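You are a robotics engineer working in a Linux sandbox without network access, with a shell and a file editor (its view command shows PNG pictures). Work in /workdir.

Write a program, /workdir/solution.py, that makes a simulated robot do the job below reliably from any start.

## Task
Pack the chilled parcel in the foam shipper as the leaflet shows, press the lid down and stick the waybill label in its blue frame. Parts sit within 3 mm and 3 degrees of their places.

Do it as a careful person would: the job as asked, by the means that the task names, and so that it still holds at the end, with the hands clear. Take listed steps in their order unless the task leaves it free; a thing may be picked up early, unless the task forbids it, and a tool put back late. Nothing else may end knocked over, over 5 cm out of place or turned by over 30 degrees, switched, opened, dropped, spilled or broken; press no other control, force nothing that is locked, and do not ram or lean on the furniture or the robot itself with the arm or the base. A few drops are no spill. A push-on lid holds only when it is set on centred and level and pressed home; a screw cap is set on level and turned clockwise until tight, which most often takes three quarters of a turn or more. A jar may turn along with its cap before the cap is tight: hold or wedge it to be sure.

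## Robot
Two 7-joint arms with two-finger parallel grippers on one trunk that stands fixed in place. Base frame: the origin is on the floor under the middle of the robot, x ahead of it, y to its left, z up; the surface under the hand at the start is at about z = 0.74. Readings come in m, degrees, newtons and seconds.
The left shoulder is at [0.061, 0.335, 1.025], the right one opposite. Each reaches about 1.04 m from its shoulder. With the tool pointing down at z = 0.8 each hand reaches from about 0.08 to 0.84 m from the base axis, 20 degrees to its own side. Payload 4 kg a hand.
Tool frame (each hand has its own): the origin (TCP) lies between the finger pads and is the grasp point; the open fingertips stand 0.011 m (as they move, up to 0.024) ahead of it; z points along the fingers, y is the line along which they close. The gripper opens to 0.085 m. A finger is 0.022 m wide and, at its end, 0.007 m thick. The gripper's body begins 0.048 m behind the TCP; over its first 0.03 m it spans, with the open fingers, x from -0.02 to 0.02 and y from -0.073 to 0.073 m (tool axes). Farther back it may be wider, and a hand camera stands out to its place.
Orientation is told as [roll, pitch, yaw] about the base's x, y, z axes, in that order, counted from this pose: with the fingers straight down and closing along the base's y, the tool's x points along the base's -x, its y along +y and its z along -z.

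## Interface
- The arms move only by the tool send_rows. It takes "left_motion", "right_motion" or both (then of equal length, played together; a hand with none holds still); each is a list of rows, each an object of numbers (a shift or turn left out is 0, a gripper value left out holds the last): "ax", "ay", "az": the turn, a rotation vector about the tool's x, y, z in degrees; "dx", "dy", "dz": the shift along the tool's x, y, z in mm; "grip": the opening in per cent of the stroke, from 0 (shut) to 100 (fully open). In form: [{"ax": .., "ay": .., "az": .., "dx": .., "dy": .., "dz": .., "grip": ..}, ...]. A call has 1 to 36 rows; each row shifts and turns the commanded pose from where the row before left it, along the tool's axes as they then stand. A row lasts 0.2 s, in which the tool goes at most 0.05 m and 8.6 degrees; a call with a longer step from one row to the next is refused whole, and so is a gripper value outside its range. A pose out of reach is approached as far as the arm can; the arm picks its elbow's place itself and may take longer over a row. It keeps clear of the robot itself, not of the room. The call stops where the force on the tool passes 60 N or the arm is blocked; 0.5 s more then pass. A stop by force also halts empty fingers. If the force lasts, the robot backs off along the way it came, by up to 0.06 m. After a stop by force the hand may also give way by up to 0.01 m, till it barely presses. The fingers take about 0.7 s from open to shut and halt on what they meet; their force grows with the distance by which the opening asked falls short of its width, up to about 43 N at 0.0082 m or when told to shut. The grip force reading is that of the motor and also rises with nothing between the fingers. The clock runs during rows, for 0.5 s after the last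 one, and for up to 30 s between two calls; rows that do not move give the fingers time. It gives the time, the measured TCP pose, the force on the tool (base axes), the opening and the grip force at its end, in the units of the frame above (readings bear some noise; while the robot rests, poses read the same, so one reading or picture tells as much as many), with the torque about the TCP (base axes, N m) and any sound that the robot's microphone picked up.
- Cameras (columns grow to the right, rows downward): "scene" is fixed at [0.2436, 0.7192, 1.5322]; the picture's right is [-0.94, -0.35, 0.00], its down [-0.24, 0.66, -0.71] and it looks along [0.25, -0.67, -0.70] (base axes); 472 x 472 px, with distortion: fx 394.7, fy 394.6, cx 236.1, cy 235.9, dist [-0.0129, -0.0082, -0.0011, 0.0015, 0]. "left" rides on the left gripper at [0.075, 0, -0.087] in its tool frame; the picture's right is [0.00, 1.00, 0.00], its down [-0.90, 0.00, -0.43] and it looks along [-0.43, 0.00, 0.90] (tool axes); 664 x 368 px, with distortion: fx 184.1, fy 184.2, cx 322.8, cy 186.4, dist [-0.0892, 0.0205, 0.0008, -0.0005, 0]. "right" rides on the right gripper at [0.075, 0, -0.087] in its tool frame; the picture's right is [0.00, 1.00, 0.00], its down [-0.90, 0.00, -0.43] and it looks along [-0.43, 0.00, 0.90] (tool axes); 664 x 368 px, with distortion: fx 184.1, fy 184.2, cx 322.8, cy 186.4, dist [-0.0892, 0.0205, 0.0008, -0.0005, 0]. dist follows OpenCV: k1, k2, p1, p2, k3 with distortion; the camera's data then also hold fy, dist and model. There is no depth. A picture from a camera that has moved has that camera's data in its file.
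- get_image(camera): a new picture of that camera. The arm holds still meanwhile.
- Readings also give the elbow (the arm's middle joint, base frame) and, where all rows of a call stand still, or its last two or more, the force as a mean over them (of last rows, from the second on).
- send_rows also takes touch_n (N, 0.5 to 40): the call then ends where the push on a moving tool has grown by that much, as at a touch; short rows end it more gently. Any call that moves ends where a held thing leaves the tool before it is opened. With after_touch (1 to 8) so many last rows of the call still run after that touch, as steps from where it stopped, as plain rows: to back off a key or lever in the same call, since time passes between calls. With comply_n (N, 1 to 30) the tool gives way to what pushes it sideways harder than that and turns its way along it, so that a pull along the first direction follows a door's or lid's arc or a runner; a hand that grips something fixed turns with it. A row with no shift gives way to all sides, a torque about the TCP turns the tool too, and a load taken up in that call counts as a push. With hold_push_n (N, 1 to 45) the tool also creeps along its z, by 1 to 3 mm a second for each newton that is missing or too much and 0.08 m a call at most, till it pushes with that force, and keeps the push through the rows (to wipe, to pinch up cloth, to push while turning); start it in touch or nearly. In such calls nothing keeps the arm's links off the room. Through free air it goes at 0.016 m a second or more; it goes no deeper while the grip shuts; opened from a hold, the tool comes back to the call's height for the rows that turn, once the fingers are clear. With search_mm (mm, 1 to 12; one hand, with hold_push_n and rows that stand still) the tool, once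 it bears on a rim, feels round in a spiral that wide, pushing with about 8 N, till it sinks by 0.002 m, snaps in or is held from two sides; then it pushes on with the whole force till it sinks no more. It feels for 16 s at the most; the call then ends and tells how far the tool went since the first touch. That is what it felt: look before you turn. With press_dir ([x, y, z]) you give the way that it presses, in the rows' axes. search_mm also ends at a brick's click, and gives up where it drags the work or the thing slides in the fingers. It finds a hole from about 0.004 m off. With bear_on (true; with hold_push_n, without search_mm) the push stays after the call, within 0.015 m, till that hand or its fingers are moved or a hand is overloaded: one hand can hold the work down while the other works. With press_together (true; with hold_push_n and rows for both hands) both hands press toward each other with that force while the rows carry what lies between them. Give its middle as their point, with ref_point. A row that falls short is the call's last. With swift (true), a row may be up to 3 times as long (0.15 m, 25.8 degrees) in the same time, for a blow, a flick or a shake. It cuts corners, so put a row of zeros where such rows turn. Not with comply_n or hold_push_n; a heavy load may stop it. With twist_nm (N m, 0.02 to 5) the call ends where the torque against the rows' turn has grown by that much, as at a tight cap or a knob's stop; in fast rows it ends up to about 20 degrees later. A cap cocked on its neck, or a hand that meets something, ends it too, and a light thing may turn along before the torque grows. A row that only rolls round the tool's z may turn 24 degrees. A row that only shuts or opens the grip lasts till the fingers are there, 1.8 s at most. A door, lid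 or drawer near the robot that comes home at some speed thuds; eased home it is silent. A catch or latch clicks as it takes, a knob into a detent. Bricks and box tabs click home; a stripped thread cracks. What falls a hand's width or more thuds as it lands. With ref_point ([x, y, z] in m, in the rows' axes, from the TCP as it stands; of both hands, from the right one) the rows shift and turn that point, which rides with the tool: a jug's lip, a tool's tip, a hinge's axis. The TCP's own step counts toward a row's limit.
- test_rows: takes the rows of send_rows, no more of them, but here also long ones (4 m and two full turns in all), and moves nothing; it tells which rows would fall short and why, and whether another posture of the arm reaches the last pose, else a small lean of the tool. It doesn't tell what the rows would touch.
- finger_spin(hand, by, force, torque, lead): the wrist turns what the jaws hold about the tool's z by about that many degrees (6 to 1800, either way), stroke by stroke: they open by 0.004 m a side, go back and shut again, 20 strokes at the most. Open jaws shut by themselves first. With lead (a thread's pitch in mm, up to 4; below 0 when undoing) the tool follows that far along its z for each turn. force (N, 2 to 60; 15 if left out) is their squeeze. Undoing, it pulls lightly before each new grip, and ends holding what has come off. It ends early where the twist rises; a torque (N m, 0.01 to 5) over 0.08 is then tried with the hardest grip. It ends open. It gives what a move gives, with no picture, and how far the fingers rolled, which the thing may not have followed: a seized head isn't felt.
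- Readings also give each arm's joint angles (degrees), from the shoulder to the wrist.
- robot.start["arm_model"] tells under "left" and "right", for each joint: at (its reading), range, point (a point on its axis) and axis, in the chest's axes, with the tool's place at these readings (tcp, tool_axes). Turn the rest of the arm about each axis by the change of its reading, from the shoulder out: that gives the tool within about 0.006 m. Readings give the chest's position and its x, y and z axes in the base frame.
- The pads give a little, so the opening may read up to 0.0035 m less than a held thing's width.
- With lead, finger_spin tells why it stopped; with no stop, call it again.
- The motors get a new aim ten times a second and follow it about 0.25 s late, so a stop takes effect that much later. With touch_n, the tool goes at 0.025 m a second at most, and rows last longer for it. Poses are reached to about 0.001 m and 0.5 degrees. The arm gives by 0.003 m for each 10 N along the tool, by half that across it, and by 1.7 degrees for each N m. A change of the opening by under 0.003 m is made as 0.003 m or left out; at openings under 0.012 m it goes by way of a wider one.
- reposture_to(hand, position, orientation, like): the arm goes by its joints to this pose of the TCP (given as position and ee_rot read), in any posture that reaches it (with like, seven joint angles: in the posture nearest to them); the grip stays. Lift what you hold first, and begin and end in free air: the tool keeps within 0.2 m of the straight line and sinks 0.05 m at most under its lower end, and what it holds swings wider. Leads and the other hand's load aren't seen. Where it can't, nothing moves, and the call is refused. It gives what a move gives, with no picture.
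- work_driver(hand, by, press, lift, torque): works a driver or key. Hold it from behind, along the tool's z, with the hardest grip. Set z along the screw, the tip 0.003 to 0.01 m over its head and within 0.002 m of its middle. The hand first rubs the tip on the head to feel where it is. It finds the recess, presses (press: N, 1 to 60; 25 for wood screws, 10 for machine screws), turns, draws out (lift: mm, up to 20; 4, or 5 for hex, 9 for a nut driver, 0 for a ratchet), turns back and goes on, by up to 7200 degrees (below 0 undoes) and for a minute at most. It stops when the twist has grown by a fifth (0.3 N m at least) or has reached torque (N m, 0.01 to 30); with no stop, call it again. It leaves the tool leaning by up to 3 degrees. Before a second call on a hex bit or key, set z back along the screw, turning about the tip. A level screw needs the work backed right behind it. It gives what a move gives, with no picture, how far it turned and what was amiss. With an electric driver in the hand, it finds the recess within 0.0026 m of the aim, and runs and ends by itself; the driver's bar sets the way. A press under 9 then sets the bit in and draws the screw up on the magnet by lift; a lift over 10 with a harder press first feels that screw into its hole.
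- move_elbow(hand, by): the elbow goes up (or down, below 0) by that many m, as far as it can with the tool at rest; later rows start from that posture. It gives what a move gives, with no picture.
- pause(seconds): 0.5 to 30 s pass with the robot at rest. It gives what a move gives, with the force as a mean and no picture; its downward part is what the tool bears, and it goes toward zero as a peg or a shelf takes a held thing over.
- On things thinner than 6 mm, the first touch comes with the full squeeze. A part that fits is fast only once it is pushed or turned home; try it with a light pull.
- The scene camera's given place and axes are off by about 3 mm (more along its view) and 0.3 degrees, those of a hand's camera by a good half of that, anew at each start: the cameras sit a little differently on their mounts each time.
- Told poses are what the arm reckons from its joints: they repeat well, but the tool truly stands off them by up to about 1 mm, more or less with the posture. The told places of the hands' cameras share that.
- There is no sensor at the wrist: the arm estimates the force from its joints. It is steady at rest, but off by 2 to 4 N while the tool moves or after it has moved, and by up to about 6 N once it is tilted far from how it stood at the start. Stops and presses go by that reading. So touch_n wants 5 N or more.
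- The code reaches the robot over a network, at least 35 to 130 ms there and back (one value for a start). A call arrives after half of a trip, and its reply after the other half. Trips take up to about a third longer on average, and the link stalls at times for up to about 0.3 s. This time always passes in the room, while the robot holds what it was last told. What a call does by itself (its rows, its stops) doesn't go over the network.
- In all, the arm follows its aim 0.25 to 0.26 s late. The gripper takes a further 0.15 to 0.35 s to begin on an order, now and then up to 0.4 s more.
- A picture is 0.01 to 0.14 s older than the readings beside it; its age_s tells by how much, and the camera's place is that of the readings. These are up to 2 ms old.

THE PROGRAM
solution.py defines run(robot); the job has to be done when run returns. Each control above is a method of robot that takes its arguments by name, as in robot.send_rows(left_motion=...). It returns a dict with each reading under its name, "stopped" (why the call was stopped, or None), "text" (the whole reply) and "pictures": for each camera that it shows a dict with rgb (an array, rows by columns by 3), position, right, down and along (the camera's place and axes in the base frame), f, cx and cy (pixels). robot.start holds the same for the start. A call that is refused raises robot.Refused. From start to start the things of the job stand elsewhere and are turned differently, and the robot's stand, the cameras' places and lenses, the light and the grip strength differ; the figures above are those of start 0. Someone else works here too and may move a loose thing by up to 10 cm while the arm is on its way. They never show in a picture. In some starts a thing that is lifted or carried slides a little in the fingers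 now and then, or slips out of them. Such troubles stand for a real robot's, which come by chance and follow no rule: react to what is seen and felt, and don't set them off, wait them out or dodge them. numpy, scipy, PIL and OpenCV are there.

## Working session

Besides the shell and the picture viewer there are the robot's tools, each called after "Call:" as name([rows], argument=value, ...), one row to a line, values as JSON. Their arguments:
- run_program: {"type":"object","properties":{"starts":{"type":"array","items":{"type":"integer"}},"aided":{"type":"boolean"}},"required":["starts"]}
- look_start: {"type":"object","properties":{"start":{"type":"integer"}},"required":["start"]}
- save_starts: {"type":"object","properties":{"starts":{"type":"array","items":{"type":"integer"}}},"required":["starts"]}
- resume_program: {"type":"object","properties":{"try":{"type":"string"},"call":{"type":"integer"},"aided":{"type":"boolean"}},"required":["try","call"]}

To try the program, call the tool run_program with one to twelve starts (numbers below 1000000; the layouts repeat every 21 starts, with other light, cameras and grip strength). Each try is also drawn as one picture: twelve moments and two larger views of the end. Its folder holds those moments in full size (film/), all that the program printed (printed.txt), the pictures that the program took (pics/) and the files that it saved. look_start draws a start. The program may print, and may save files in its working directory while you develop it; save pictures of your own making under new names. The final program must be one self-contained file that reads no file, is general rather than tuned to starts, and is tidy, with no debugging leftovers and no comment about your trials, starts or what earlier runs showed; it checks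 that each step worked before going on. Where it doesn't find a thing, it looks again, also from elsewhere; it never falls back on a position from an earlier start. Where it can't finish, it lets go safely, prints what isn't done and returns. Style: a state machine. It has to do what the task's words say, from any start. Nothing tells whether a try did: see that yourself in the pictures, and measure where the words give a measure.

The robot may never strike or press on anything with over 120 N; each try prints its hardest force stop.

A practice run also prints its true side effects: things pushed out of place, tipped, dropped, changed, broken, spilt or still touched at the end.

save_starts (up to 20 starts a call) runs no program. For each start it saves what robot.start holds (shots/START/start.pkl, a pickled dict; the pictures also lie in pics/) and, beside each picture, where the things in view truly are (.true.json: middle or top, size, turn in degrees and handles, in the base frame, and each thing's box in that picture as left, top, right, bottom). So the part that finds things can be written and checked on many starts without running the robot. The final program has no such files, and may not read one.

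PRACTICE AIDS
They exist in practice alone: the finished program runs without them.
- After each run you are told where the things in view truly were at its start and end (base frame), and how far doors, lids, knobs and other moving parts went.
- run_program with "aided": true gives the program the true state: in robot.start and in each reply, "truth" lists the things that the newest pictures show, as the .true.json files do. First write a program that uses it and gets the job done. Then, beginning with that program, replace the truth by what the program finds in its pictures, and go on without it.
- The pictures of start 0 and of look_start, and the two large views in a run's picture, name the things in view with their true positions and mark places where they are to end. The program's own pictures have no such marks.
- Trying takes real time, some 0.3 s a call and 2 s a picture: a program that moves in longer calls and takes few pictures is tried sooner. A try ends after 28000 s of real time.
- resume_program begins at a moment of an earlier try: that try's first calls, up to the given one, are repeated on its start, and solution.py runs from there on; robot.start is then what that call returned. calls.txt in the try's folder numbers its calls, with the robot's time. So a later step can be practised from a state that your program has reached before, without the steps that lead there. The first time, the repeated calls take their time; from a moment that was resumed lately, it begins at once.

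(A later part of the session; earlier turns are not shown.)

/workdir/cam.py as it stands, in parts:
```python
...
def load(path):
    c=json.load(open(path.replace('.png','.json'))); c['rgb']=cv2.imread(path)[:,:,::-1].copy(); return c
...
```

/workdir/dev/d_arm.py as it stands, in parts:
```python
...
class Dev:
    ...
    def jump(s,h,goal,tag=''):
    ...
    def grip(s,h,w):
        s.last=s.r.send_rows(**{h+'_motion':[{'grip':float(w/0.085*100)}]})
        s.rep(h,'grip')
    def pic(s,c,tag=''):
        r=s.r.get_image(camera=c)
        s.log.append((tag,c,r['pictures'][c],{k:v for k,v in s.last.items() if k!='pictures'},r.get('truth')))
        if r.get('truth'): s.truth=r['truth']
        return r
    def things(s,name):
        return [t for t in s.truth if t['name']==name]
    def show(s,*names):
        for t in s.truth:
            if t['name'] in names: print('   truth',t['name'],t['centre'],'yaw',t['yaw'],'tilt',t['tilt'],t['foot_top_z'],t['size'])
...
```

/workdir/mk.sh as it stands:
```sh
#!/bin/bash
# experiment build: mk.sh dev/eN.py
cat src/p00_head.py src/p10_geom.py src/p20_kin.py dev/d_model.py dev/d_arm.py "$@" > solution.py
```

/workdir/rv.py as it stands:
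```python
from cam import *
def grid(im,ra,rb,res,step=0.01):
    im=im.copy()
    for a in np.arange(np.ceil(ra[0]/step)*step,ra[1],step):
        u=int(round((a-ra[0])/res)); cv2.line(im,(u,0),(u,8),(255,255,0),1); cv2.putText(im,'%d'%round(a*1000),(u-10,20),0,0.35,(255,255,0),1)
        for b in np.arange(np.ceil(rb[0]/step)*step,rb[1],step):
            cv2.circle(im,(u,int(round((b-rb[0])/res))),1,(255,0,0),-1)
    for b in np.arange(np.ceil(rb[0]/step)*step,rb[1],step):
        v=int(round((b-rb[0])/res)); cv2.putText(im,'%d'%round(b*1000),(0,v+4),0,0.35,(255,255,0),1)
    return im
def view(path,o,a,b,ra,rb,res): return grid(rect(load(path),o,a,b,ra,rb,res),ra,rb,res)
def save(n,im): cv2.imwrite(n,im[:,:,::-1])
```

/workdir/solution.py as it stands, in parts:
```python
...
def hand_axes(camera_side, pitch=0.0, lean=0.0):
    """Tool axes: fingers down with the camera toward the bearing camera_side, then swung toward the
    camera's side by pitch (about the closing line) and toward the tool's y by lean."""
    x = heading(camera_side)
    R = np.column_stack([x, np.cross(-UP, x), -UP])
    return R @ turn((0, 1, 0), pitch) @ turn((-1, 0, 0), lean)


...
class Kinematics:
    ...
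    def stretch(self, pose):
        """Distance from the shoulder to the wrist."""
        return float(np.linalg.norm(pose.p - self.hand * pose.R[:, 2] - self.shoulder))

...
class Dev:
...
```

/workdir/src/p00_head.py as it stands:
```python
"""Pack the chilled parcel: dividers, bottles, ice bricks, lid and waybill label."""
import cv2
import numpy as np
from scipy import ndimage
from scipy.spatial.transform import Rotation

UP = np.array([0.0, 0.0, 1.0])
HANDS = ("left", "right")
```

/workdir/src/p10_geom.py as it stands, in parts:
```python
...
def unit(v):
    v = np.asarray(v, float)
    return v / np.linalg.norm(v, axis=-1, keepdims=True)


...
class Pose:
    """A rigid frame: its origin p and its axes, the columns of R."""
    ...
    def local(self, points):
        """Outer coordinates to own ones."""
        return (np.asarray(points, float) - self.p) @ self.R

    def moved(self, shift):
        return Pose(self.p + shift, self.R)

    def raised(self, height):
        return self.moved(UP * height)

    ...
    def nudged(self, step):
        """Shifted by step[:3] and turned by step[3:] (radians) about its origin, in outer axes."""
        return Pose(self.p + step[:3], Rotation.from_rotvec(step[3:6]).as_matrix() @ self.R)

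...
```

Call:
run_program(starts=[3], aided=true)

```text
start 3: the program ran to its end; ended at 199 s after 87 calls; force stops 0; side effects: none; picture: runs/005_start3/film.png
truly, at the start (base frame, m): foam shipper middle [0.484, 0.077, 0.771], turned 4.0 degrees; long divider middle [0.763, 0.03, 0.767], turned -90.0 degrees; short divider middle [0.725, 0.03, 0.767], turned -90.0 degrees; short divider middle [0.687, 0.03, 0.767], turned -90.0 degrees; chilli sauce bottle middle [0.618, -0.098, 0.779], turned -72.0 degrees; honey bottle middle [0.698, -0.354, 0.779], turned -131.0 degrees; chilli sauce bottle middle [0.566, -0.194, 0.779], turned -36.0 degrees; chilli sauce bottle middle [0.453, -0.356, 0.779], turned 163.0 degrees; honey bottle middle [0.716, -0.128, 0.779], turned 111.0 degrees; chilli sauce bottle middle [0.425, -0.178, 0.779], turned 45.0 degrees; ice brick middle [0.335, 0.349, 0.774], turned 142.0 degrees; ice brick middle [0.623, 0.437, 0.774], turned -33.0 degrees; ice brick middle [0.378, 0.236, 0.774], turned 121.0 degrees; ice brick middle [0.857, 0.391, 0.774], turned -126.0 degrees; foam lid middle [0.588, 0.27, 0.777], turned -2.0 degrees; waybill label middle [0.718, -0.24, 0.815], turned -90.0 degrees
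truly, at the end (base frame, m): foam shipper middle [0.484, 0.077, 0.771], turned 4.0 degrees; long divider middle [0.763, 0.03, 0.767], turned -90.0 degrees; short divider middle [0.725, 0.03, 0.767], turned -90.0 degrees; short divider middle [0.687, 0.03, 0.767], turned -90.0 degrees; chilli sauce bottle middle [0.618, -0.098, 0.779], turned -72.0 degrees; honey bottle middle [0.698, -0.354, 0.779], turned -131.0 degrees; chilli sauce bottle middle [0.566, -0.194, 0.779], turned -36.0 degrees; chilli sauce bottle middle [0.453, -0.356, 0.779], turned 163.0 degrees; honey bottle middle [0.716, -0.128, 0.779], turned 111.0 degrees; chilli sauce bottle middle [0.425, -0.178, 0.779], turned 45.0 degrees; ice brick middle [0.335, 0.349, 0.774], turned 142.0 degrees; ice brick middle [0.623, 0.437, 0.774], turned -33.0 degrees; ice brick middle [0.378, 0.236, 0.774], turned 121.0 degrees; ice brick middle [0.857, 0.391, 0.774], turned -126.0 degrees; foam lid middle [0.588, 0.27, 0.777], turned -2.0 degrees; waybill label middle [0.718, -0.24, 0.815], turned -90.0 degrees
84, 0.077, 0.771], 'size': [0.273, 0.156, 0.063], 'yaw': 4.0, 'tilt': 0, 'foot_top_z': [0.74, 0.803]}, {'name': 'long divider', 'centre': [0.763, 0.03, 0.767], 'size': [0.179, 0.003, 0.044], 'yaw': -90.0, 'tilt': 0, 'foot_top_z': [0.745, 0.789]}, {'name': 'short divider', 'centre': [0.725, 0.03, 0.767], 'size': [0.118, 0.003, 0.044], 'yaw': -90.0, 'tilt': 0, 'foot_top_z': [0.745, 0.789]}, {'name': 'short divider', 'centre': [0.687, 0.03, 0.767], 'size': [0.118, 0.003, 0.044], 'yaw': -90.0, 'tilt': 0, 'foot_top_z': [0.745, 0.789]}, {'name': 'chilli sauce bottle', 'centre': [0.618, -0.098, 0.779], 'size': [0.052, 0.052, 0.078], 'yaw': -72.0, 'tilt': 0, 'foot_top_z': [0.74, 0.818]}, {'name': 'honey bottle',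 'centre': [0.698, -0.354, 0.779], 'size': [0.052, 0.052, 0.078], 'yaw': -131.0, 'tilt': 0, 'foot_top_z': [0.74, 0.818]}, {'name': 'chilli sauce bottle', 'centre': [0.566, -0.194, 0.779], 'size': [0.052, 0.052, 0.078], 'yaw': -36.0, 'tilt': 0, 'foot_top_z': [0.74, 0.818]}, {'name': 'chilli sauce bottle', 'centre': [0.453, -0.356, 0.779], 'size': [0.052, 0.052, 0.078], 'yaw': 163.0, 'tilt': 0, 'foot_top_z': [0.74, 0.818]}, {'name': 'honey bottle', 'centre': [0.716, -0.128, 0.779], 'size': [0.052, 0.052, 0.078], 'yaw': 111.0, 'tilt': 0, 'foot_top_z': [0.74, 0.818]}, {'name': 'chilli sauce bottle', 'centre': [0.425, -0.178, 0.779], 'size': [0.052, 0.052, 0.078], 'yaw': 45.0, 'tilt': 0, 'foot_top_z': [0.74, 0.818]}, {'name': 'ice brick', 'centre': [0.335, 0.349, 0.774], 'size': [0.019, 0.055, 0.068], 'yaw': 142.0, 'tilt': 0, 'foot_top_z': [0.74, 0.808]}, {'name': 'ice brick', 'centre': [0.623, 0.437, 0.774], 'size': [0.019, 0.055, 0.068], 'yaw': -33.0, 'tilt': 0, 'foot_top_z': [0.74, 0.808]}, {'name': 'ice brick', 'centre': [0.378, 0.236, 0.774], 'size': [0.019, 0.055, 0.068], 'yaw': 121.0, 'tilt': 0, 'foot_top_z': [0.74, 0.808]}, {'name': 'ice brick', 'centre': [0.857, 0.391, 0.774], 'size': [0.019, 0.055, 0.068], 'yaw': -126.0, 'tilt': 0, 'foot_top_z': [0.74, 0.808]}, {'name': 'foam lid', 'centre': [0.588, 0.27, 0.777], 'size': [0.273, 0.156, 0.074], 'yaw': -2.0, 'tilt': 0, 'foot_top_z': [0.74, 0.814]}, {'name': 'waybill label', 'centre': [0.718, -0.24, 0.815], 'size': [0.092, 0.13, 0.0], 'yaw': -90.0, 'tilt': 0, 'foot_top_z': [0.815, 0.816]}], 'pictures': {}}
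   like [-78, 7, -53, 101, 6, 75, -67] 0.06
t198.6 jump right [0.3498, -0.5005, 1.0499] err [-0.2 -0.5 -0.1] 0.1 F [3.9, 1.9, -0.1] T [-0.18, 0.47, 0.05] w 0.0851 0.1 q [-77, 9, -53, 100, 7, 75, -68]
```

```bash
cd /workdir; cut -c1-330 $(ls -d runs/* | tail -1)/printed.txt | sed 's/ T \[[^]]*\] w [0-9.]* [0-9.]*//' | head -50
```

```text
t2.9 line right [0.3996, -0.5007, 1.0497] err [-0.4 -0.7 -0.3] 0.0 F [3.7, -1.1, 1.1] q [-79, 30, -81, 93, 30, 83, 175]  
   like [8, 37, -38, 79, 23, 71, 133] 0.9
t4.2 jump left [0.5143, 0.0768, 0.9498] err [ 0.3 -0.2 -0.2] 0.3 F [0.1, 0.3, -0.1] q [9, 38, -37, 78, 23, 72, 133]  
   like [34, 32, 0, 81, 0, 67, -124] 0.7
t17.9 jump left [0.4839, 0.047, 0.9499] err [-0.1  0.  -0.1] 0.1 F [-0.4, -1.0, -0.7] q [35, 32, 2, 82, -1, 67, -122]  
   like [22, 27, -16, 90, 8, 64, -40] 0.02
t22.9 jump left [0.4539, 0.0768, 0.9503] err [-0.1 -0.2  0.3] 0.2 F [0.8, 0.1, -0.6] q [22, 28, -17, 90, 8, 64, -40]  
   like [9, 30, -29, 88, 16, 66, 48] 0.02
t28.2 jump left [0.4841, 0.1072, 0.9504] err [0.1 0.2 0.4] 0.2 F [-0.3, -0.1, 0.5] q [9, 31, -29, 87, 16, 66, 48]  
   like [9, 32, -29, 90, 16, 63, 48] 0.02
t29.3 jump left [0.484, 0.1073, 0.9294] err [ 0.   0.3 -0.6] 0.2 F [1.0, 0.2, 0.9] q [10, 32, -29, 89, 17, 63, 48]  
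t30.5 line left [0.484, 0.107, 0.86] err [0. 0. 0.] 0.3 F [0.6, 0.9, -0.2] q [11, 38, -26, 95, 20, 52, 45]  
t31.7 line left [0.484, 0.107, 0.9306] err [0.  0.  0.6] 0.1 F [1.4, -0.9, 0.0] q [9, 32, -29, 89, 17, 63, 48]  
   like [22, 28, -15, 92, 8, 60, -40] 0.02
t36.9 jump left [0.4544, 0.0771, 0.93] err [0.4 0.1 0. ] 0.2 F [0.6, 0.0, -0.3] q [23, 29, -14, 92, 8, 60, -39]  
t38.1 line left [0.4537, 0.0771, 0.8595] err [-0.3  0.1 -0.5] 0.2 F [1.3, 0.3, 0.9] q [24, 34, -13, 97, 9, 50, -40]  
t39.4 line left [0.4538, 0.0768, 0.93] err [-0.2 -0.2  0. ] 0.2 F [-0.2, -0.2, -2.1] q [24, 29, -14, 92, 7, 60, -39]  
   like [34, 33, 0, 83, 0, 64, -124] 0.7
t44.4 jump left [0.4836, 0.047, 0.9299] err [-0.4  0.  -0.1] 0.4 F [0.5, 1.6, -1.4] q [35, 33, 2, 83, -2, 64, -122]  
t45.5 line left [0.4837, 0.0472, 0.8595] err [-0.3  0.2 -0.5] 0.3 F [0.7, -0.3, -0.1] q [34, 38, 1, 89, -1, 53, -123]  
t46.8 line left [0.4843, 0.047, 0.9309] err [0.3 0.  0.9] 0.2 F [1.6, 0.4, -0.8] q [35, 33, 2, 83, -1, 64, -123]  
   like [8, 38, -37, 81, 24, 68, 132] 0.88
t60.4 jump left [0.5138, 0.077, 0.9296] err [-0.2  0.  -0.4] 0.2 F [-0.7, 0.6, -1.2] q [8, 40, -38, 80, 25, 69, 132]  
t61.6 line left [0.5143, 0.0769, 0.8602] err [ 0.3 -0.1  0.2] 0.2 F [0.8, -0.4, 0.6] q [9, 44, -36, 86, 28, 59, 129]  
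t62.8 line left [0.5138, 0.0769, 0.9304] err [-0.2 -0.1  0.4] 0.2 F [-0.5, -0.7, -0.7] q [8, 40, -38, 80, 25, 69, 131]  
   like [34, 33, 0, 84, 13, 71, -129] 0.81
t76.7 jump left [0.4843, 0.1266, 0.9306] err [ 0.3 -0.4  0.6] 0.2 F [0.9, 0.5, -1.1] q [35, 33, 2, 84, 12, 71, -128]  
t78.0 line left [0.4841, 0.1267, 0.85] err [ 0.1 -0.3  0. ] 0.2 F [0.6, -0.2, 1.1] q [35, 40, 2, 90, 13, 59, -131]  
t79.5 line left [0.484, 0.1268, 0.9301] err [ 0.  -0.2  0.1] 0.2 F [-0.4, 0.8, -1.1] q [35, 33, 2, 84, 12, 71, -128]  
   like [10, 32, -28, 91, 3, 52, 55] 0.03
t89.5 jump left [0.4838, 0.0271, 0.9295] err [-0.2  0.1 -0.5] 0.3 F [0.9, -0.3, -0.9] q [10, 33, -29, 90, 4, 52, 55]  
t90.9 line left [0.484, 0.027, 0.8495] err [ 0.   0.  -0.5] 0.3 F [0.7, 0.2, -0.9] q [11, 40, -26, 96, 6, 40, 54]  
t92.4 line left [0.484, 0.0271, 0.9301] err [0.  0.1 0.1] 0.3 F [1.2, -0.7, -1.1] q [9, 33, -29, 90, 4, 52, 54]  
   like [25, 23, -19, 106, 32, 41, -63] 0.06
t99.1 jump left [0.4841, 0.0771, 0.9303] err [0.1 0.1 0.3] 0.2 F [-0.8, -0.1, -0.6] q [27, 23, -16, 105, 30, 41, -61]  
t100.2 line left [0.4832, 0.0773, 0.88] err [-0.8  0.3  0. ] 0.3 F [1.5, -0.9, 0.4] q [29, 28, -13, 109, 36, 33, -68]  
t101.5 line left [0.4836, 0.0773, 0.9301] err [-0.4  0.3  0.1] 0.1 F [0.7, -0.6, -1.6] q [26, 23, -17, 105, 31, 41, -62]  
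   like [21, 38, -12, 78, -3, 82, -31] 0.01
t104.4 jump left [0.4342, 0.0769, 0.9296] err [ 0.2 -0.1 -0.4] 0.3 F [1.0, 1.1, -1.1] q [21, 39, -12, 77, -3, 82, -30]  
t105.6 line left [0.4339, 0.0772, 0.8799] err [-0.1  0.2 -0.1] 0.3 F [-0.1, 0.4, 0.1] q [21, 42, -12, 81, -2, 74, -30]  
   like [22, 26, -15, 72, 7, 82, -36] 0.01
t107.3 jump left [0.4839, 0.0769, 1.0507] err [-0.1 -0.1  0.7] 0.2 F [0.2, -0.3, 0.3] q [22, 27, -14, 72, 6, 82, -36]  
{'stopped': None, 'text': 'left hand would fall short: row 2 (row 2: joint 6, 7 at its end (1 is at the shoulder); short by 0.002 m and 144.0 degrees; another posture of the arm reaches the last pose)', 'left hand would fall short': 'row 2 (row 2: joint 6, 7 at its end (1 is at the shoulder); short by 0.002 m and 144.0 degrees; 
   like [-77, 7, -53, 101, 6, 75, -67] 0.06
t112.6 jump left [0.3503, 0.4999, 1.0497] err [ 0.3 -0.1 -0.3] 0.3 F [1.6, -0.3, -0.5] q [-76, 9, -53, 100, 8, 75, -68]  
   like [29, 48, -31, 55, 23, 82, 126] 0.74
t118.2 jump right [0.5138, 0.0765, 0.9499] err [-0.2 -0.5 -0.1] 0.2 F [3.8, 2.4, -1.4] q [29, 49, -31, 55, 23, 81, 126]  
   like [30, 41, -23, 68, 15, 75, 38] 0.02
t123.4 jump right [0.4842, 0.0471, 0.9496] err [ 0.2  0.1 -0.4] 0.1 F [3.2, 0.7, 0.2] q [30, 42, -22, 67, 15, 74, 38]  
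   like [40, 40, -12, 68, 8, 73, -51] 0.03
```

```bash
cd /workdir && cat > src/p30_view.py <<'E'


# ---------------------------------------------------------------- pictures and edge fitting

class View:
    """One picture with its camera. `mount` corrects the camera's told place, in the camera's own axes."""

    def __init__(self, picture, mount=None):
        self.rgb = np.asarray(picture["rgb"], np.float32)
        axes = np.column_stack([picture["right"], picture["down"], picture["along"]])
        self.told = Pose(picture["position"], Rotation.from_matrix(axes).as_matrix())
        self.camera = self.told @ (mount or Pose())
        self.focal = np.array([picture["f"], picture.get("fy", picture["f"])])
        self.centre = np.array([picture["cx"], picture["cy"]])
        self.dist = np.asarray(picture.get("dist", np.zeros(5)), float)
        self.clear = np.ones(self.rgb.shape[:2], np.float32)
        self.planes = {}

    def pixels(self, q):
        """Pixels of points in the camera's axes; those behind it land far outside the picture."""
        ahead = q[..., 2] > 0.01
        xy = np.clip(q[..., :2] / np.where(ahead, q[..., 2], 1.0)[..., None], -5, 5)
        x, y = xy[..., 0], xy[..., 1]
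        k1, k2, p1, p2, k3 = self.dist
        r = x * x + y * y
        g = 1 + r * (k1 + r * (k2 + r * k3))
        bent = np.stack([x * g + 2 * p1 * x * y + p2 * (r + 2 * x * x),
                         y * g + 2 * p2 * x * y + p1 * (r + 2 * y * y)], -1)
        return np.where((ahead & (r < 6))[..., None], bent * self.focal + self.centre, -1000.0)

    def project(self, points):
        return self.pixels(self.camera.local(points))

    def on_level(self, pixels, z):
        """Where the rays of these pixels meet the level z."""
        K = np.array([[self.focal[0], 0, self.centre[0]], [0, self.focal[1], self.centre[1]], [0, 0, 1]])
        xy = cv2.undistortPointsIter(np.asarray(pixels, float).reshape(-1, 1, 2), K, self.dist, None, None,
                                     (cv2.TERM_CRITERIA_COUNT, 30, 0))[:, 0]
        rays = np.column_stack([xy, np.ones(len(xy))]) @ self.camera.R.T
        return self.camera.p + rays * ((z - self.camera.p[2]) / np.minimum(rays[:, 2], -1e-3))[:, None]

    def plane(self, name):
        if name not in self.planes:
            self.planes[name] = np.ascontiguousarray(PLANES[name](self.rgb), np.float32)
        return self.planes[name]

    @staticmethod
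    def sample(image, uv):
        uv = np.asarray(uv, np.float32)
        flat = uv.reshape(-1, 2)
        out = np.concatenate([cv2.remap(image, part[None], None, cv2.INTER_LINEAR)[0]
                              for part in np.array_split(flat, len(flat) // 30000 + 1)])
        return out.reshape(uv.shape[:-1] + image.shape[2:])

    def sees(self, points):
        return self.sample(self.clear, self.project(points)) > 0.99


class Edges:
    """Points on a thing's edges, in its own axes, each with the edge's direction and the side on which
    the picture plane `plane` is brighter. `shows(camera)` tells which of them a camera there can see."""

    def __init__(self, plane, points, along, bright, shows=None, least=4.0):
        self.plane, self.least = plane, least
        self.points = np.asarray(points, float)
        self.along = np.broadcast_to(along, self.points.shape).astype(float)
        self.bright = np.broadcast_to(bright, self.points.shape).astype(float)
        self.shows = shows or (lambda edges, camera: np.ones(len(edges.points), bool))


def rectangle(a, b, z, pitch=0.006, trim=0.004):
    """Points, directions and inward normals along a level rectangle of half sizes a and b."""
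    points, along, inward = [], [], []
    for axis, length, offset in ((0, a, b), (1, b, a)):
        run = np.linspace(trim - length, length - trim, max(3, int(2 * length / pitch)))
        t, n = np.eye(3)[axis], np.eye(3)[1 - axis]
        for sign in (-1, 1):
            points.append(run[:, None] * t + sign * offset * n + z * UP)
            along.append(np.tile(t, (len(run), 1)))
            inward.append(np.tile(-sign * n, (len(run), 1)))
    return np.vstack(points), np.vstack(along), np.vstack(inward)


def trace(view, edges, pose, reach):
    """Looks across each edge point for its step in the picture, within `reach` pixels.
    Returns which points could be looked at, which were found, their pixels and the normals there."""
    world = pose.at(edges.points)
    uv = view.project(world)
    along = unit(view.project(world + 1e-4 * edges.along @ pose.R.T) - uv + 1e-9)
    normal = along[:, ::-1] * [1, -1]
    side = ((view.project(world + 1e-4 * edges.bright @ pose.R.T) - uv) * normal).sum(1)
    normal *= np.where(side < 0, -1, 1)[:, None]
    steps = np.arange(-reach - 1.5, reach + 1.51, 0.5)
    line = uv[:, None] + steps[:, None] * normal[:, None]
    image = view.plane(edges.plane)
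    profile = sum(view.sample(image, line + k * along[:, None]) for k in (-1, 0, 1)) / 3
    slope = (profile[:, 4:] + profile[:, 3:-1] - profile[:, 1:-3] - profile[:, :-4]) / 3
    slope *= view.sample(view.clear, line[:, 2:-2]) > 0.99
    steps = steps[2:-2]
    peaks = np.where((slope[:, 1:-1] >= slope[:, :-2]) & (slope[:, 1:-1] > slope[:, 2:]), slope[:, 1:-1], 0)
    best = np.argmax(peaks * np.exp(-0.5 * (steps[1:-1] / reach) ** 2), 1) + 1
    before, at, after = (slope[np.arange(len(uv)), best + k] for k in (-1, 0, 1))
    offset = steps[best] + 0.25 * np.clip((after - before) / np.maximum(2 * at - before - after, 1e-6), -1, 1)
    looked = (view.sample(view.clear, uv) > 0.99) & edges.shows(edges, pose.local(view.camera.p))
    found = looked & (peaks.max(1) > 0) & (at > edges.least) & (before != 0) & (after != 0)
    return looked, found, uv + offset[:, None] * normal, normal


def solve(misses, start, spread, scale, rounds=4):
    """Robust least squares: `misses(x)` in pixels, with x held near 0 by its expected `spread`."""
    x = np.array(start, float)
    for _ in range(rounds):
        r = misses(x)
        J = np.column_stack([(misses(x + 1e-3 * s * e) - r) / 1e-3 for s, e in zip(spread, np.eye(len(x)))])
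        w = 1 / (1 + (r / scale) ** 2) ** 2
        x -= spread * np.linalg.solve(J.T @ (J * w[:, None]) + np.eye(len(x)), J.T @ (w * r) + x / spread)
    return x
E
cat > dev/meas1.py <<'E'
import sys,pickle
src=''.join(open('/workdir/src/'+f).read() for f in ('p00_head.py','p10_geom.py','p30_view.py'))
exec(src)
PLANES={'light':lambda c:c@[0.45,0.4,0.15]}
np.set_printoptions(precision=2,suppress=True,linewidth=160)
L=pickle.load(open('/workdir/runs/005_start3/log.pkl','rb'))
names='x y yaw zl Ia Ib zt Fa Fb zf Oa Ob'.split()
g0=np.array([0.484,0.077,4,0.790,0.1185,0.060,0.803,0.0905,0.060,0.752,0.1365,0.078])
sp=np.array([.01,.01,3,.01,.01,.01,.01,.01,.01,.01,1e-2,1e-2])
def model(g):
    d=dict(zip(names,g))
    def rc(a,b,z,a0,b0):
        p,t,n=rectangle(a0,b0,z); p=p*[a/a0,b/b0,1]; return p,t,n
    def outer_shows(e,c):
        v=c-e.points; return (v*e.bright).sum(1)<0.7*v[:,2]
    def inner_shows(e,c):
        v=c-e.points; return -(v*e.bright).sum(1)>0.15*v[:,2]
    def floor_shows(e,c):
        v=c-e.points; top=e.points+v*((0.803-e.points[:,2])/v[:,2])[:,None]
        w=e.points+v*((0.783-e.points[:,2])/v[:,2])[:,None]
        return (np.abs(top[:,0])<0.115)&(np.abs(top[:,1])<0.056)&(np.abs(w[:,0])<0.087)&(np.abs(e.points[:,1])>0.015)
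    p,t,n=rc(d['Oa'],d['Ob'],d['zl'],.1365,.078); E=[Edges('light',p,t,n,outer_shows)]
    p,t,n=rc(d['Ia'],d['Ib'],d['zt'],.118,.06); E.append(Edges('light',p,t,-n,inner_shows))
    p,t,n=rc(d['Fa'],d['Fb'],d['zf'],.09,.06); E.append(Edges('light',p,t,n,floor_shows))
    return E,Pose.flat(d['x'],d['y'],0,d['yaw'])
def mkview(p):
    v=View(p); dark=(v.rgb.max(2)<45).astype(np.uint8); dark[:205]=0
    v.clear=1-cv2.dilate(dark,np.ones((7,7))).astype(np.float32); v.clear[:3]=0; v.clear[:,:3]=0;v.clear[:,-3:]=0;v.clear[-3:]=0
    return v
for hand in HANDS:
    V=[mkview(p) for tag,h,p,r,tr in L if h==hand]
    x=np.zeros(len(g0)+6); spread=np.r_[sp,[.005]*3,[.01]*3]
    for reach in (6,4,2,2):
        E,pose=model(g0+x[:-6]); M=Pose().nudged(x[-6:])
        obs=[]
        for v in V:
            v.camera=v.told@M
            obs.append([trace(v,e,pose,reach) for e in E])
        def misses(x,split=False):
            E,pose=model(g0+x[:-6]); M=Pose().nudged(x[-6:]); out=[]
            for v,o in zip(V,obs):
                for e,(lk,f,uv,n) in zip(E,o):
                    out.append(((v.pixels((v.told@M).local(pose.at(e.points[f])))-uv[f])*n[f]).sum(1))
            return out if split else np.concatenate(out)
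        x=solve(misses,x,spread,reach/3)
    print(hand,dict(zip(names,np.round(g0+x[:-6],4).tolist())),'mount mm',x[-6:-3]*1000,'deg',np.degrees(x[-3:]))
    r=misses(x,True)
    for i in range(len(V)): print('  ',i,[(len(a),round(float(np.median(a)),2),round(float(np.median(np.abs(a))),2)) for a in r[3*i:3*i+3] if len(a)])
E
python3 dev/meas1.py
```

```text
left {'x': 0.4826, 'y': 0.077, 'yaw': 3.9927, 'zl': 0.7953, 'Ia': 0.1189, 'Ib': 0.0606, 'zt': 0.8044, 'Fa': 0.0899, 'Fb': 0.0595, 'zf': 0.7574, 'Oa': 0.1361, 'Ob': 0.0778} mount mm [-0.87 -0.13  1.65] deg [-0.14  0.48 -0.24]
   0 [(109, 0.12, 0.17), (114, -0.0, 0.11), (80, -0.0, 0.18)]
   1 [(142, 0.02, 0.13), (79, 0.08, 0.2), (58, 0.01, 0.15)]
   2 [(116, 0.1, 0.13), (118, 0.01, 0.14), (83, 0.03, 0.23)]
   3 [(142, -0.01, 0.19), (79, 0.17, 0.26), (58, -0.07, 0.13)]
   4 [(45, -0.04, 0.25), (71, 0.09, 0.17), (73, -0.09, 0.24)]
   5 [(60, -0.18, 0.19), (85, 0.12, 0.16), (81, -0.08, 0.22)]
   6 [(45, -0.37, 0.37), (70, -0.26, 0.27), (64, 0.16, 0.32)]
   7 [(56, 0.04, 0.19), (85, -0.11, 0.13), (60, 0.02, 0.19)]
   8 [(45, -0.13, 0.14), (28, -0.22, 0.22), (30, 0.13, 0.19)]
   9 [(45, 0.19, 0.21), (27, -0.41, 0.51), (30, -0.04, 0.18)]
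   10 [(95, 0.04, 0.13), (100, -0.0, 0.21), (79, -0.05, 0.23)]
   11 [(64, 0.01, 0.1), (77, -0.02, 0.13), (56, -0.08, 0.21)]
   12 [(142, 0.09, 0.15), (98, 0.17, 0.18), (69, 0.02, 0.18)]
right {'x': 0.4843, 'y': 0.0765, 'yaw': 3.9575, 'zl': 0.7947, 'Ia': 0.1192, 'Ib': 0.0609, 'zt': 0.8037, 'Fa': 0.0902, 'Fb': 0.0598, 'zf': 0.7564, 'Oa': 0.1363, 'Ob': 0.0779} mount mm [ 0.64  0.48 -1.46] deg [ 0.09  0.07 -0.28]
   0 [(116, -0.03, 0.17), (114, 0.05, 0.17), (83, -0.09, 0.26)]
   1 [(142, 0.03, 0.13), (79, -0.02, 0.09), (58, 0.01, 0.09)]
   2 [(116, -0.03, 0.18), (118, 0.03, 0.15), (83, -0.05, 0.19)]
   3 [(142, 0.04, 0.14), (79, 0.16, 0.23), (58, -0.11, 0.14)]
   4 [(45, -0.39, 0.39), (70, 0.1, 0.11), (58, -0.06, 0.15)]
   5 [(62, -0.08, 0.18), (84, 0.03, 0.16), (80, -0.03, 0.12)]
   6 [(45, -0.09, 0.17), (69, -0.11, 0.17), (57, 0.04, 0.18)]
   7 [(60, 0.03, 0.17), (85, -0.08, 0.2), (56, 0.01, 0.08)]
   8 [(45, 0.18, 0.18), (20, -0.16, 0.21), (32, 0.05, 0.15)]
   9 [(45, -0.06, 0.14), (20, -0.14, 0.14), (35, 0.06, 0.08)]
   10 [(90, 0.11, 0.13), (92, -0.06, 0.14), (74, 0.08, 0.17)]
   11 [(64, 0.02, 0.07), (77, -0.02, 0.12), (60, 0.02, 0.17)]
   12 [(142, 0.04, 0.12), (98, 0.15, 0.21), (62, -0.01, 0.29)]
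```

```bash
cd /workdir && python3 - <<'E'
import sys; sys.path.insert(0,'/workdir')
from solution import *
d=pickle.load(open('/workdir/shots/2/start.pkl','rb'))
class Rb: start=d
x=Dev(Rb); k=x.k['right']
for X,Y in [(0.813,-0.12),(0.813,-0.02),(0.775,-0.02),(0.763,0.03),(0.763,-0.07)]:
  print(X,Y)
  for lean in (0,3,6,9,12,16):
    print('  lean',lean,[ (p,round(k.stretch(Pose([X,Y,0.79],hand_axes(90,p,lean))),3)) for p in (0,10,20,30,40)])
print(hand_axes(90,20,10))
E
python3 - <<'E'
from rv import *
P='runs/004_start2/pics/'
a=np.array([1,0,0]);b=np.array([0,1,0])
im1=view(P+'063_left.png',[0.639,0.281,0.798],a,b,(-.145,.145),(-.085,.085),0.00025)
im2=view(P+'065_left.png',[0.639,0.281,0.814],a,b,(-.145,.0),(-.085,.085),0.00025)
im3=view('runs/003_start2/pics/028_left.png',[0.763,0.03,0.767],b,[0,0,-1],(-.1,.1),(-.03,.03),0.00025)
im4=view(P+'058_left.png',[0.687,0.03,0.767],b,[0,0,-1],(-.1,.1),(-.03,.03),0.00025)
im5=view(P+'100_right.png',[0.382,-0.304,0.818],a,b,(-.025,.025),(-.025,.025),0.00025)
r=np.vstack([im3,im4,np.pad(im5,((0,im2.shape[0]-2*im3.shape[0]-im5.shape[0]),(0,im3.shape[1]-im5.shape[1]),(0,0)))])
bot=np.hstack([im2,r]); save('v/a.png',np.vstack([np.pad(im1,((0,0),(0,bot.shape[1]-im1.shape[1]),(0,0))),bot]))
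E
```

```text
0.813 -0.12
  lean 0 [(0, 0.785), (10, 0.772), (20, 0.762), (30, 0.756), (40, 0.753)]
  lean 3 [(0, 0.77), (10, 0.756), (20, 0.746), (30, 0.74), (40, 0.737)]
  lean 6 [(0, 0.754), (10, 0.741), (20, 0.73), (30, 0.724), (40, 0.721)]
  lean 9 [(0, 0.739), (10, 0.725), (20, 0.714), (30, 0.708), (40, 0.705)]
  lean 12 [(0, 0.723), (10, 0.709), (20, 0.699), (30, 0.692), (40, 0.689)]
  lean 16 [(0, 0.703), (10, 0.689), (20, 0.678), (30, 0.671), (40, 0.668)]
0.813 -0.02
  lean 0 [(0, 0.818), (10, 0.799), (20, 0.782), (30, 0.77), (40, 0.761)]
  lean 3 [(0, 0.803), (10, 0.783), (20, 0.767), (30, 0.754), (40, 0.745)]
  lean 6 [(0, 0.788), (10, 0.768), (20, 0.751), (30, 0.738), (40, 0.729)]
  lean 9 [(0, 0.773), (10, 0.753), (20, 0.736), (30, 0.723), (40, 0.714)]
  lean 12 [(0, 0.758), (10, 0.738), (20, 0.721), (30, 0.707), (40, 0.698)]
  lean 16 [(0, 0.739), (10, 0.718), (20, 0.701), (30, 0.687), (40, 0.678)]
0.775 -0.02
  lean 0 [(0, 0.783), (10, 0.763), (20, 0.746), (30, 0.732), (40, 0.724)]
  lean 3 [(0, 0.768), (10, 0.748), (20, 0.73), (30, 0.717), (40, 0.708)]
  lean 6 [(0, 0.753), (10, 0.732), (20, 0.715), (30, 0.701), (40, 0.692)]
  lean 9 [(0, 0.739), (10, 0.717), (20, 0.7), (30, 0.686), (40, 0.676)]
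  lean 12 [(0, 0.724), (10, 0.703), (20, 0.684), (30, 0.67), (40, 0.661)]
  lean 16 [(0, 0.705), (10, 0.683), (20, 0.665), (30, 0.65), (40, 0.641)]
0.763 0.03
  lean 0 [(0, 0.793), (10, 0.77), (20, 0.75), (30, 0.733), (40, 0.721)]
  lean 3 [(0, 0.779), (10, 0.755), (20, 0.734), (30, 0.718), (40, 0.705)]
  lean 6 [(0, 0.765), (10, 0.741), (20, 0.719), (30, 0.702), (40, 0.69)]
  lean 9 [(0, 0.75), (10, 0.726), (20, 0.705), (30, 0.687), (40, 0.675)]
  lean 12 [(0, 0.736), (10, 0.712), (20, 0.69), (30, 0.672), (40, 0.66)]
  lean 16 [(0, 0.718), (10, 0.693), (20, 0.671), (30, 0.653), (40, 0.64)]
0.763 -0.07
  lean 0 [(0, 0.753), (10, 0.736), (20, 0.722), (30, 0.712), (40, 0.706)]
  lean 3 [(0, 0.738), (10, 0.721), (20, 0.706), (30, 0.696), (40, 0.69)]
  lean 6 [(0, 0.723), (10, 0.705), (20, 0.69), (30, 0.68), (40, 0.674)]
  lean 9 [(0, 0.708), (10, 0.69), (20, 0.675), (30, 0.664), (40, 0.658)]
  lean 12 [(0, 0.693), (10, 0.674), (20, 0.659), (30, 0.648), (40, 0.642)]
  lean 16 [(0, 0.673), (10, 0.654), (20, 0.639), (30, 0.628), (40, 0.622)]
[[ 5.75395780e-17  9.84807753e-01  1.73648178e-01]
 [ 9.39692621e-01 -5.93911746e-02  3.36824089e-01]
 [ 3.42020143e-01  1.63175911e-01 -9.25416578e-01]]
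```

View /workdir/v/a.png

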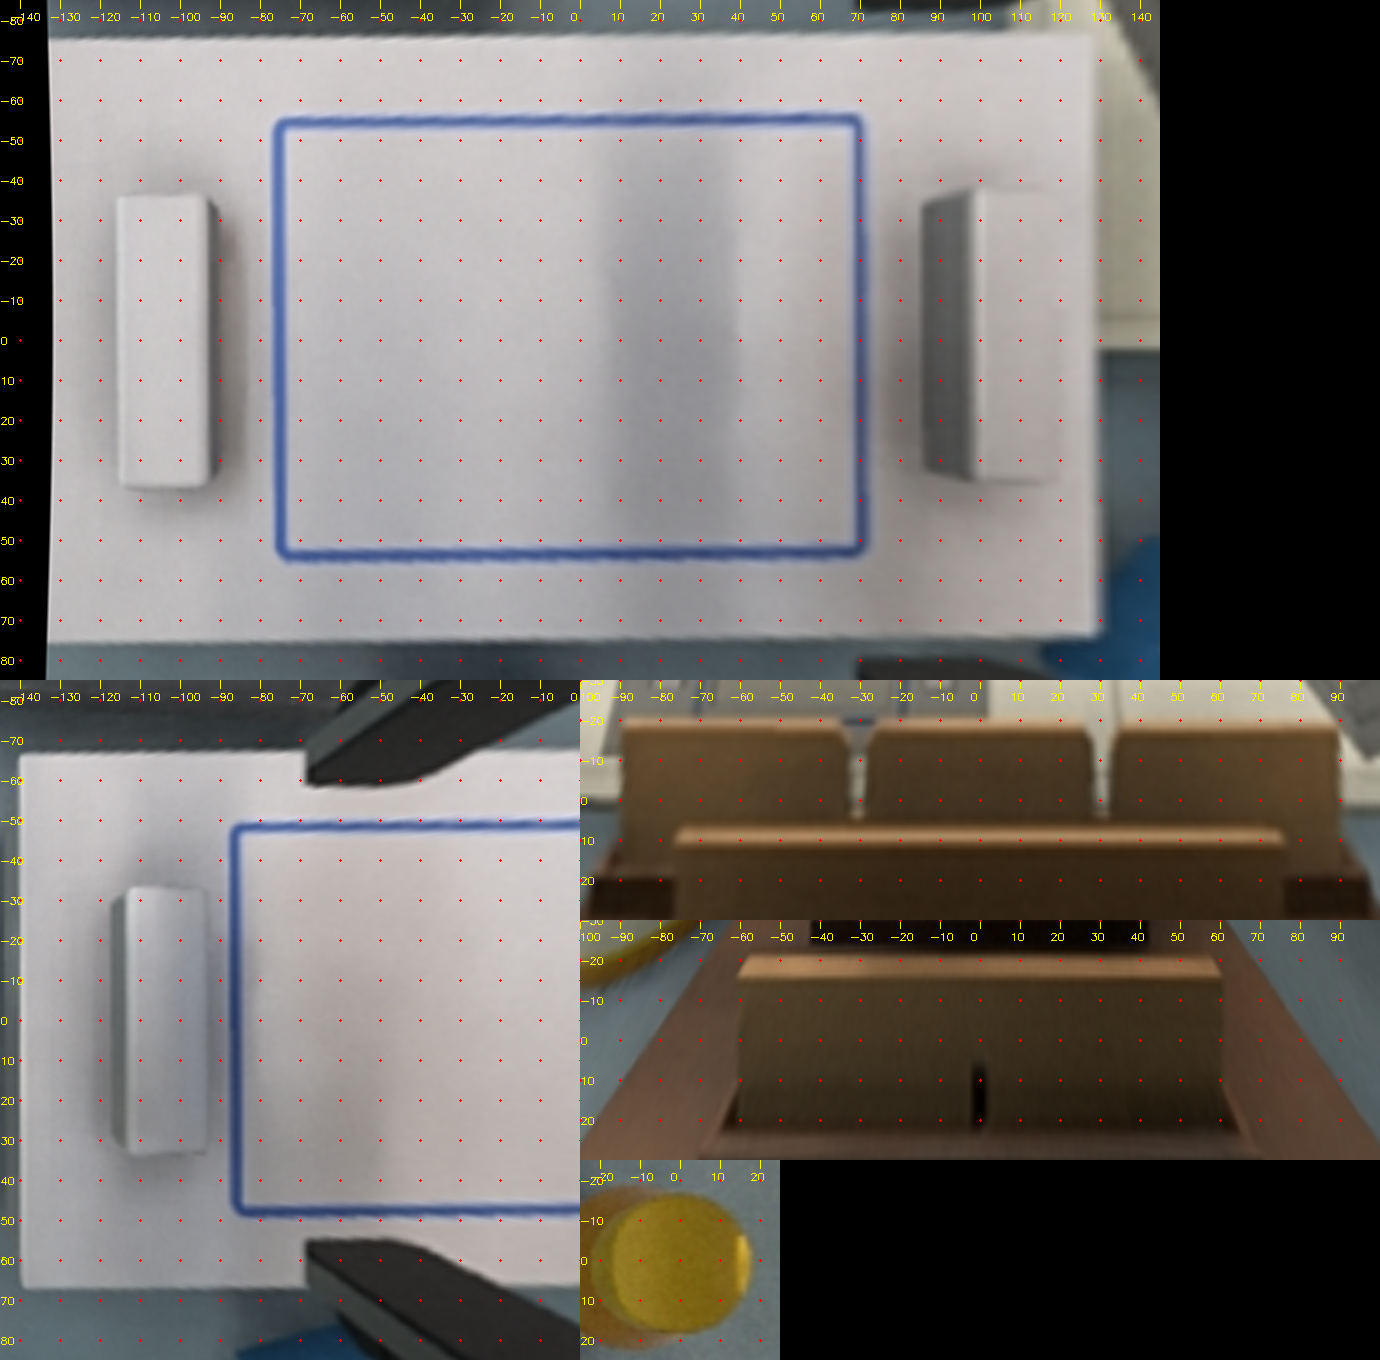

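```bash
cd /workdir && cat > dev/e4.py <<'E'
def run(robot):
    x=Dev(robot); h='right'
    S=x.things('foam shipper')[0]; D=x.things('long divider')[0]; c=np.array(D['centre'])
    x.line('left',Pose([0.36,0.45,1.05],hand_axes(150)))
    pitch,lean=35,8
    R=hand_axes(90,pitch,lean)
    tip=np.array([c[0]-0.028*np.sin(np.radians(lean)),c[1],0.775])
    g=Pose(tip-0.018*R[:,2],R)
    x.jump(h,g.raised(0.10).moved([-0.02,0,0])); x.grip(h,0.022); x.pic(h,'hover')
    x.line(h,g.raised(0.035)); x.pic(h,'near')
    x.line(h,g,step=0.01); x.pic(h,'at')
    x.grip(h,0.0); x.pic(h,'held'); x.show('long divider')
    for k in range(4):
        x.line(h,x.cmd[h].moved([-0.0006,0,0.004]),step=0.002); x.pic(h,'lift'); x.show('long divider')
    x.line(h,x.cmd[h].moved([-0.01,0,0.07])); x.pic(h,'up'); x.show('long divider')
    s=np.array(S['centre'])
    R=hand_axes(S['yaw']+180,pitch,0)
    g=Pose(np.array([s[0],s[1],0.786])-0.018*R[:,2],R)
    x.line(h,g.raised(0.08)); x.pic(h,'over'); x.show('long divider')
    x.line(h,g.raised(0.035)); x.pic(h,'over2'); x.show('long divider')
    x.jump('left',Pose([s[0]-0.13,s[1]+0.05,0.93],hand_axes(180,-20))); x.pic('left','obs')
    x.line(h,g.raised(-0.003),step=0.003,touch_n=8); x.pic(h,'in'); x.show('long divider','foam shipper')
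    x.pic('left','obs')
    x.save()
E
./mk.sh dev/e4.py; cat > last.sh <<'E'
#!/bin/bash
d=$(ls -d /workdir/runs/* | tail -${1:-1} | head -1); echo $d
E
chmod +x last.sh
```

```text
(no output)
```

Call:
run_program(starts=[19], aided=true)

```text
start 19: the program ran to its end; ended at 33 s after 29 calls; force stops 0; side effects: cold long is still touched; picture: runs/006_start19/film.png
truly, at the start (base frame, m): foam shipper middle [0.629, -0.02, 0.771], turned -89.0 degrees; long divider middle [0.813, -0.02, 0.767], turned -90.0 degrees; short divider middle [0.775, -0.02, 0.767], turned -90.0 degrees; short divider middle [0.737, -0.02, 0.767], turned -90.0 degrees; chilli sauce bottle middle [0.763, -0.212, 0.779], turned 133.0 degrees; honey bottle middle [0.611, -0.223, 0.779], turned -120.0 degrees; chilli sauce bottle middle [0.417, -0.145, 0.779], turned -76.0 degrees; chilli sauce bottle middle [0.476, -0.371, 0.779], turned -131.0 degrees; honey bottle middle [0.463, -0.289, 0.779], turned 86.0 degrees; chilli sauce bottle middle [0.45, 0.007, 0.779], turned 18.0 degrees; ice brick middle [0.519, 0.365, 0.774], turned 78.0 degrees; ice brick middle [0.357, 0.192, 0.774], turned 25.0 degrees; ice brick middle [0.682, 0.386, 0.774], turned 50.0 degrees; ice brick middle [0.765, 0.355, 0.774], turned -3.0 degrees; foam lid middle [0.667, 0.226, 0.777], turned 2.0 degrees; waybill label middle [0.729, -0.34, 0.815], turned -109.0 degrees
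truly, at the end (base frame, m): foam shipper middle [0.629, -0.02, 0.771], turned -89.0 degrees; long divider middle [0.63, -0.019, 0.776], turned -89.0 degrees; short divider middle [0.775, -0.02, 0.767], turned -90.0 degrees; short divider middle [0.737, -0.02, 0.767], turned -90.0 degrees; chilli sauce bottle middle [0.763, -0.212, 0.779], turned 133.0 degrees; honey bottle middle [0.611, -0.223, 0.779], turned -120.0 degrees; chilli sauce bottle middle [0.417, -0.145, 0.779], turned -76.0 degrees; chilli sauce bottle middle [0.476, -0.371, 0.779], turned -131.0 degrees; honey bottle middle [0.463, -0.289, 0.779], turned 86.0 degrees; chilli sauce bottle middle [0.45, 0.007, 0.779], turned 18.0 degrees; ice brick middle [0.519, 0.365, 0.774], turned 78.0 degrees; ice brick middle [0.357, 0.192, 0.774], turned 25.0 degrees; ice brick middle [0.682, 0.386, 0.774], turned 50.0 degrees; ice brick middle [0.765, 0.355, 0.774], turned -3.0 degrees; foam lid middle [0.667, 0.226, 0.777], turned 2.0 degrees; waybill label middle [0.729, -0.34, 0.815], turned -109.0 degrees
 63, 86]  
   truth long divider [0.81, -0.02, 0.769] yaw -90.0 tilt 8 [0.747, 0.791] [0.179, 0.003, 0.044]
t16.7 line right [0.8066, -0.0301, 0.7968] err [ 1.2  0.1 -0.8] 0.8 F [4.4, 0.8, -2.9] T [0.27, 0.16, 0.44] w 0.0044 19.6 q [6, 78, -19, 27, -17, 63, 86]  
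   truth long divider [0.81, -0.02, 0.774] yaw -90.0 tilt 8 [0.751, 0.796] [0.179, 0.003, 0.044]
t18.2 line right [0.8051, -0.0296, 0.802] err [0.3 0.6 0.4] 0.3 F [1.1, 1.2, -0.1] T [0.09, 0.13, -0.04] w 0.0028 18.0 q [6, 77, -18, 28, -17, 62, 85]  
   truth long divider [0.809, -0.02, 0.779] yaw -94.0 tilt 6 [0.756, 0.801] [0.179, 0.003, 0.044]
t19.8 line right [0.8053, -0.0296, 0.8058] err [1.1 0.6 0.2] 0.2 F [1.5, -0.5, -0.9] T [0.42, 0.24, -0.02] w 0.0028 18.6 q [6, 76, -18, 28, -17, 63, 85]  
   truth long divider [0.809, -0.02, 0.783] yaw -95.0 tilt 7 [0.76, 0.805] [0.179, 0.003, 0.044]
t21.1 line right [0.7942, -0.0297, 0.8759] err [0.  0.5 0.3] 0.0 F [-0.1, 0.5, -1.8] T [0.24, -0.05, -0.02] w 0.0028 18.4 q [6, 70, -19, 30, -16, 66, 82]  
   truth long divider [0.798, -0.02, 0.853] yaw -95.0 tilt 6 [0.83, 0.875] [0.179, 0.003, 0.044]
t23.0 line right [0.6292, -0.0301, 0.8812] err [0.  0.2 0.5] 0.1 F [0.0, 0.3, -0.9] T [0.19, 0.16, -0.2] w 0.0028 18.7 q [0, 52, -23, 72, -20, 52, 89]  
   truth long divider [0.629, -0.02, 0.858] yaw -89.0 tilt 1 [0.835, 0.881] [0.179, 0.003, 0.044]
t24.3 line right [0.6294, -0.0297, 0.8358] err [0.2 0.6 0.1] 0.1 F [0.3, 0.1, 0.0] T [0.09, 0.09, -0.08] w 0.0028 18.2 q [0, 56, -24, 74, -20, 47, 91]  
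   truth long divider [0.629, -0.019, 0.812] yaw -89.0 tilt 1 [0.789, 0.835] [0.179, 0.003, 0.044]
   like [21, 30, -31, 98, 40, 49, 108] 0.39
t29.6 jump left [0.4989, 0.03, 0.9306] err [-0.1 -0.   0.6] 0.1 F [0.0, 1.2, -2.1] T [-0.31, -0.09, 0.42] w 0.0852 0.1 q [21, 30, -31, 97, 41, 49, 108]  
t32.3 line right [0.6301, -0.0296, 0.8164] err [ 0.9  0.7 18.7] 0.1 F [-0.8, 0.7, 0.6] T [0.05, -0.03, -0.08] w 0.0032 18.0 q [0, 57, -24, 74, -20, 45, 92] stopped in row 10 (right hand): the force on the tool changed by as much as was asked; the commanded pose now lies on the row's line, as far along as the tool got ["stopped in row 10 (right hand): the force on the tool changed by as much as was asked; the commanded pose now lies on the row's line, as far along as the tool got"]
   truth foam shipper [0.629, -0.02, 0.771] yaw -89.0 tilt 0 [0.739, 0.803] [0.273, 0.156, 0.063]
   truth long divider [0.63, -0.019, 0.776] yaw -89.0 tilt 1 [0.754, 0.798] [0.179, 0.003, 0.044]
```

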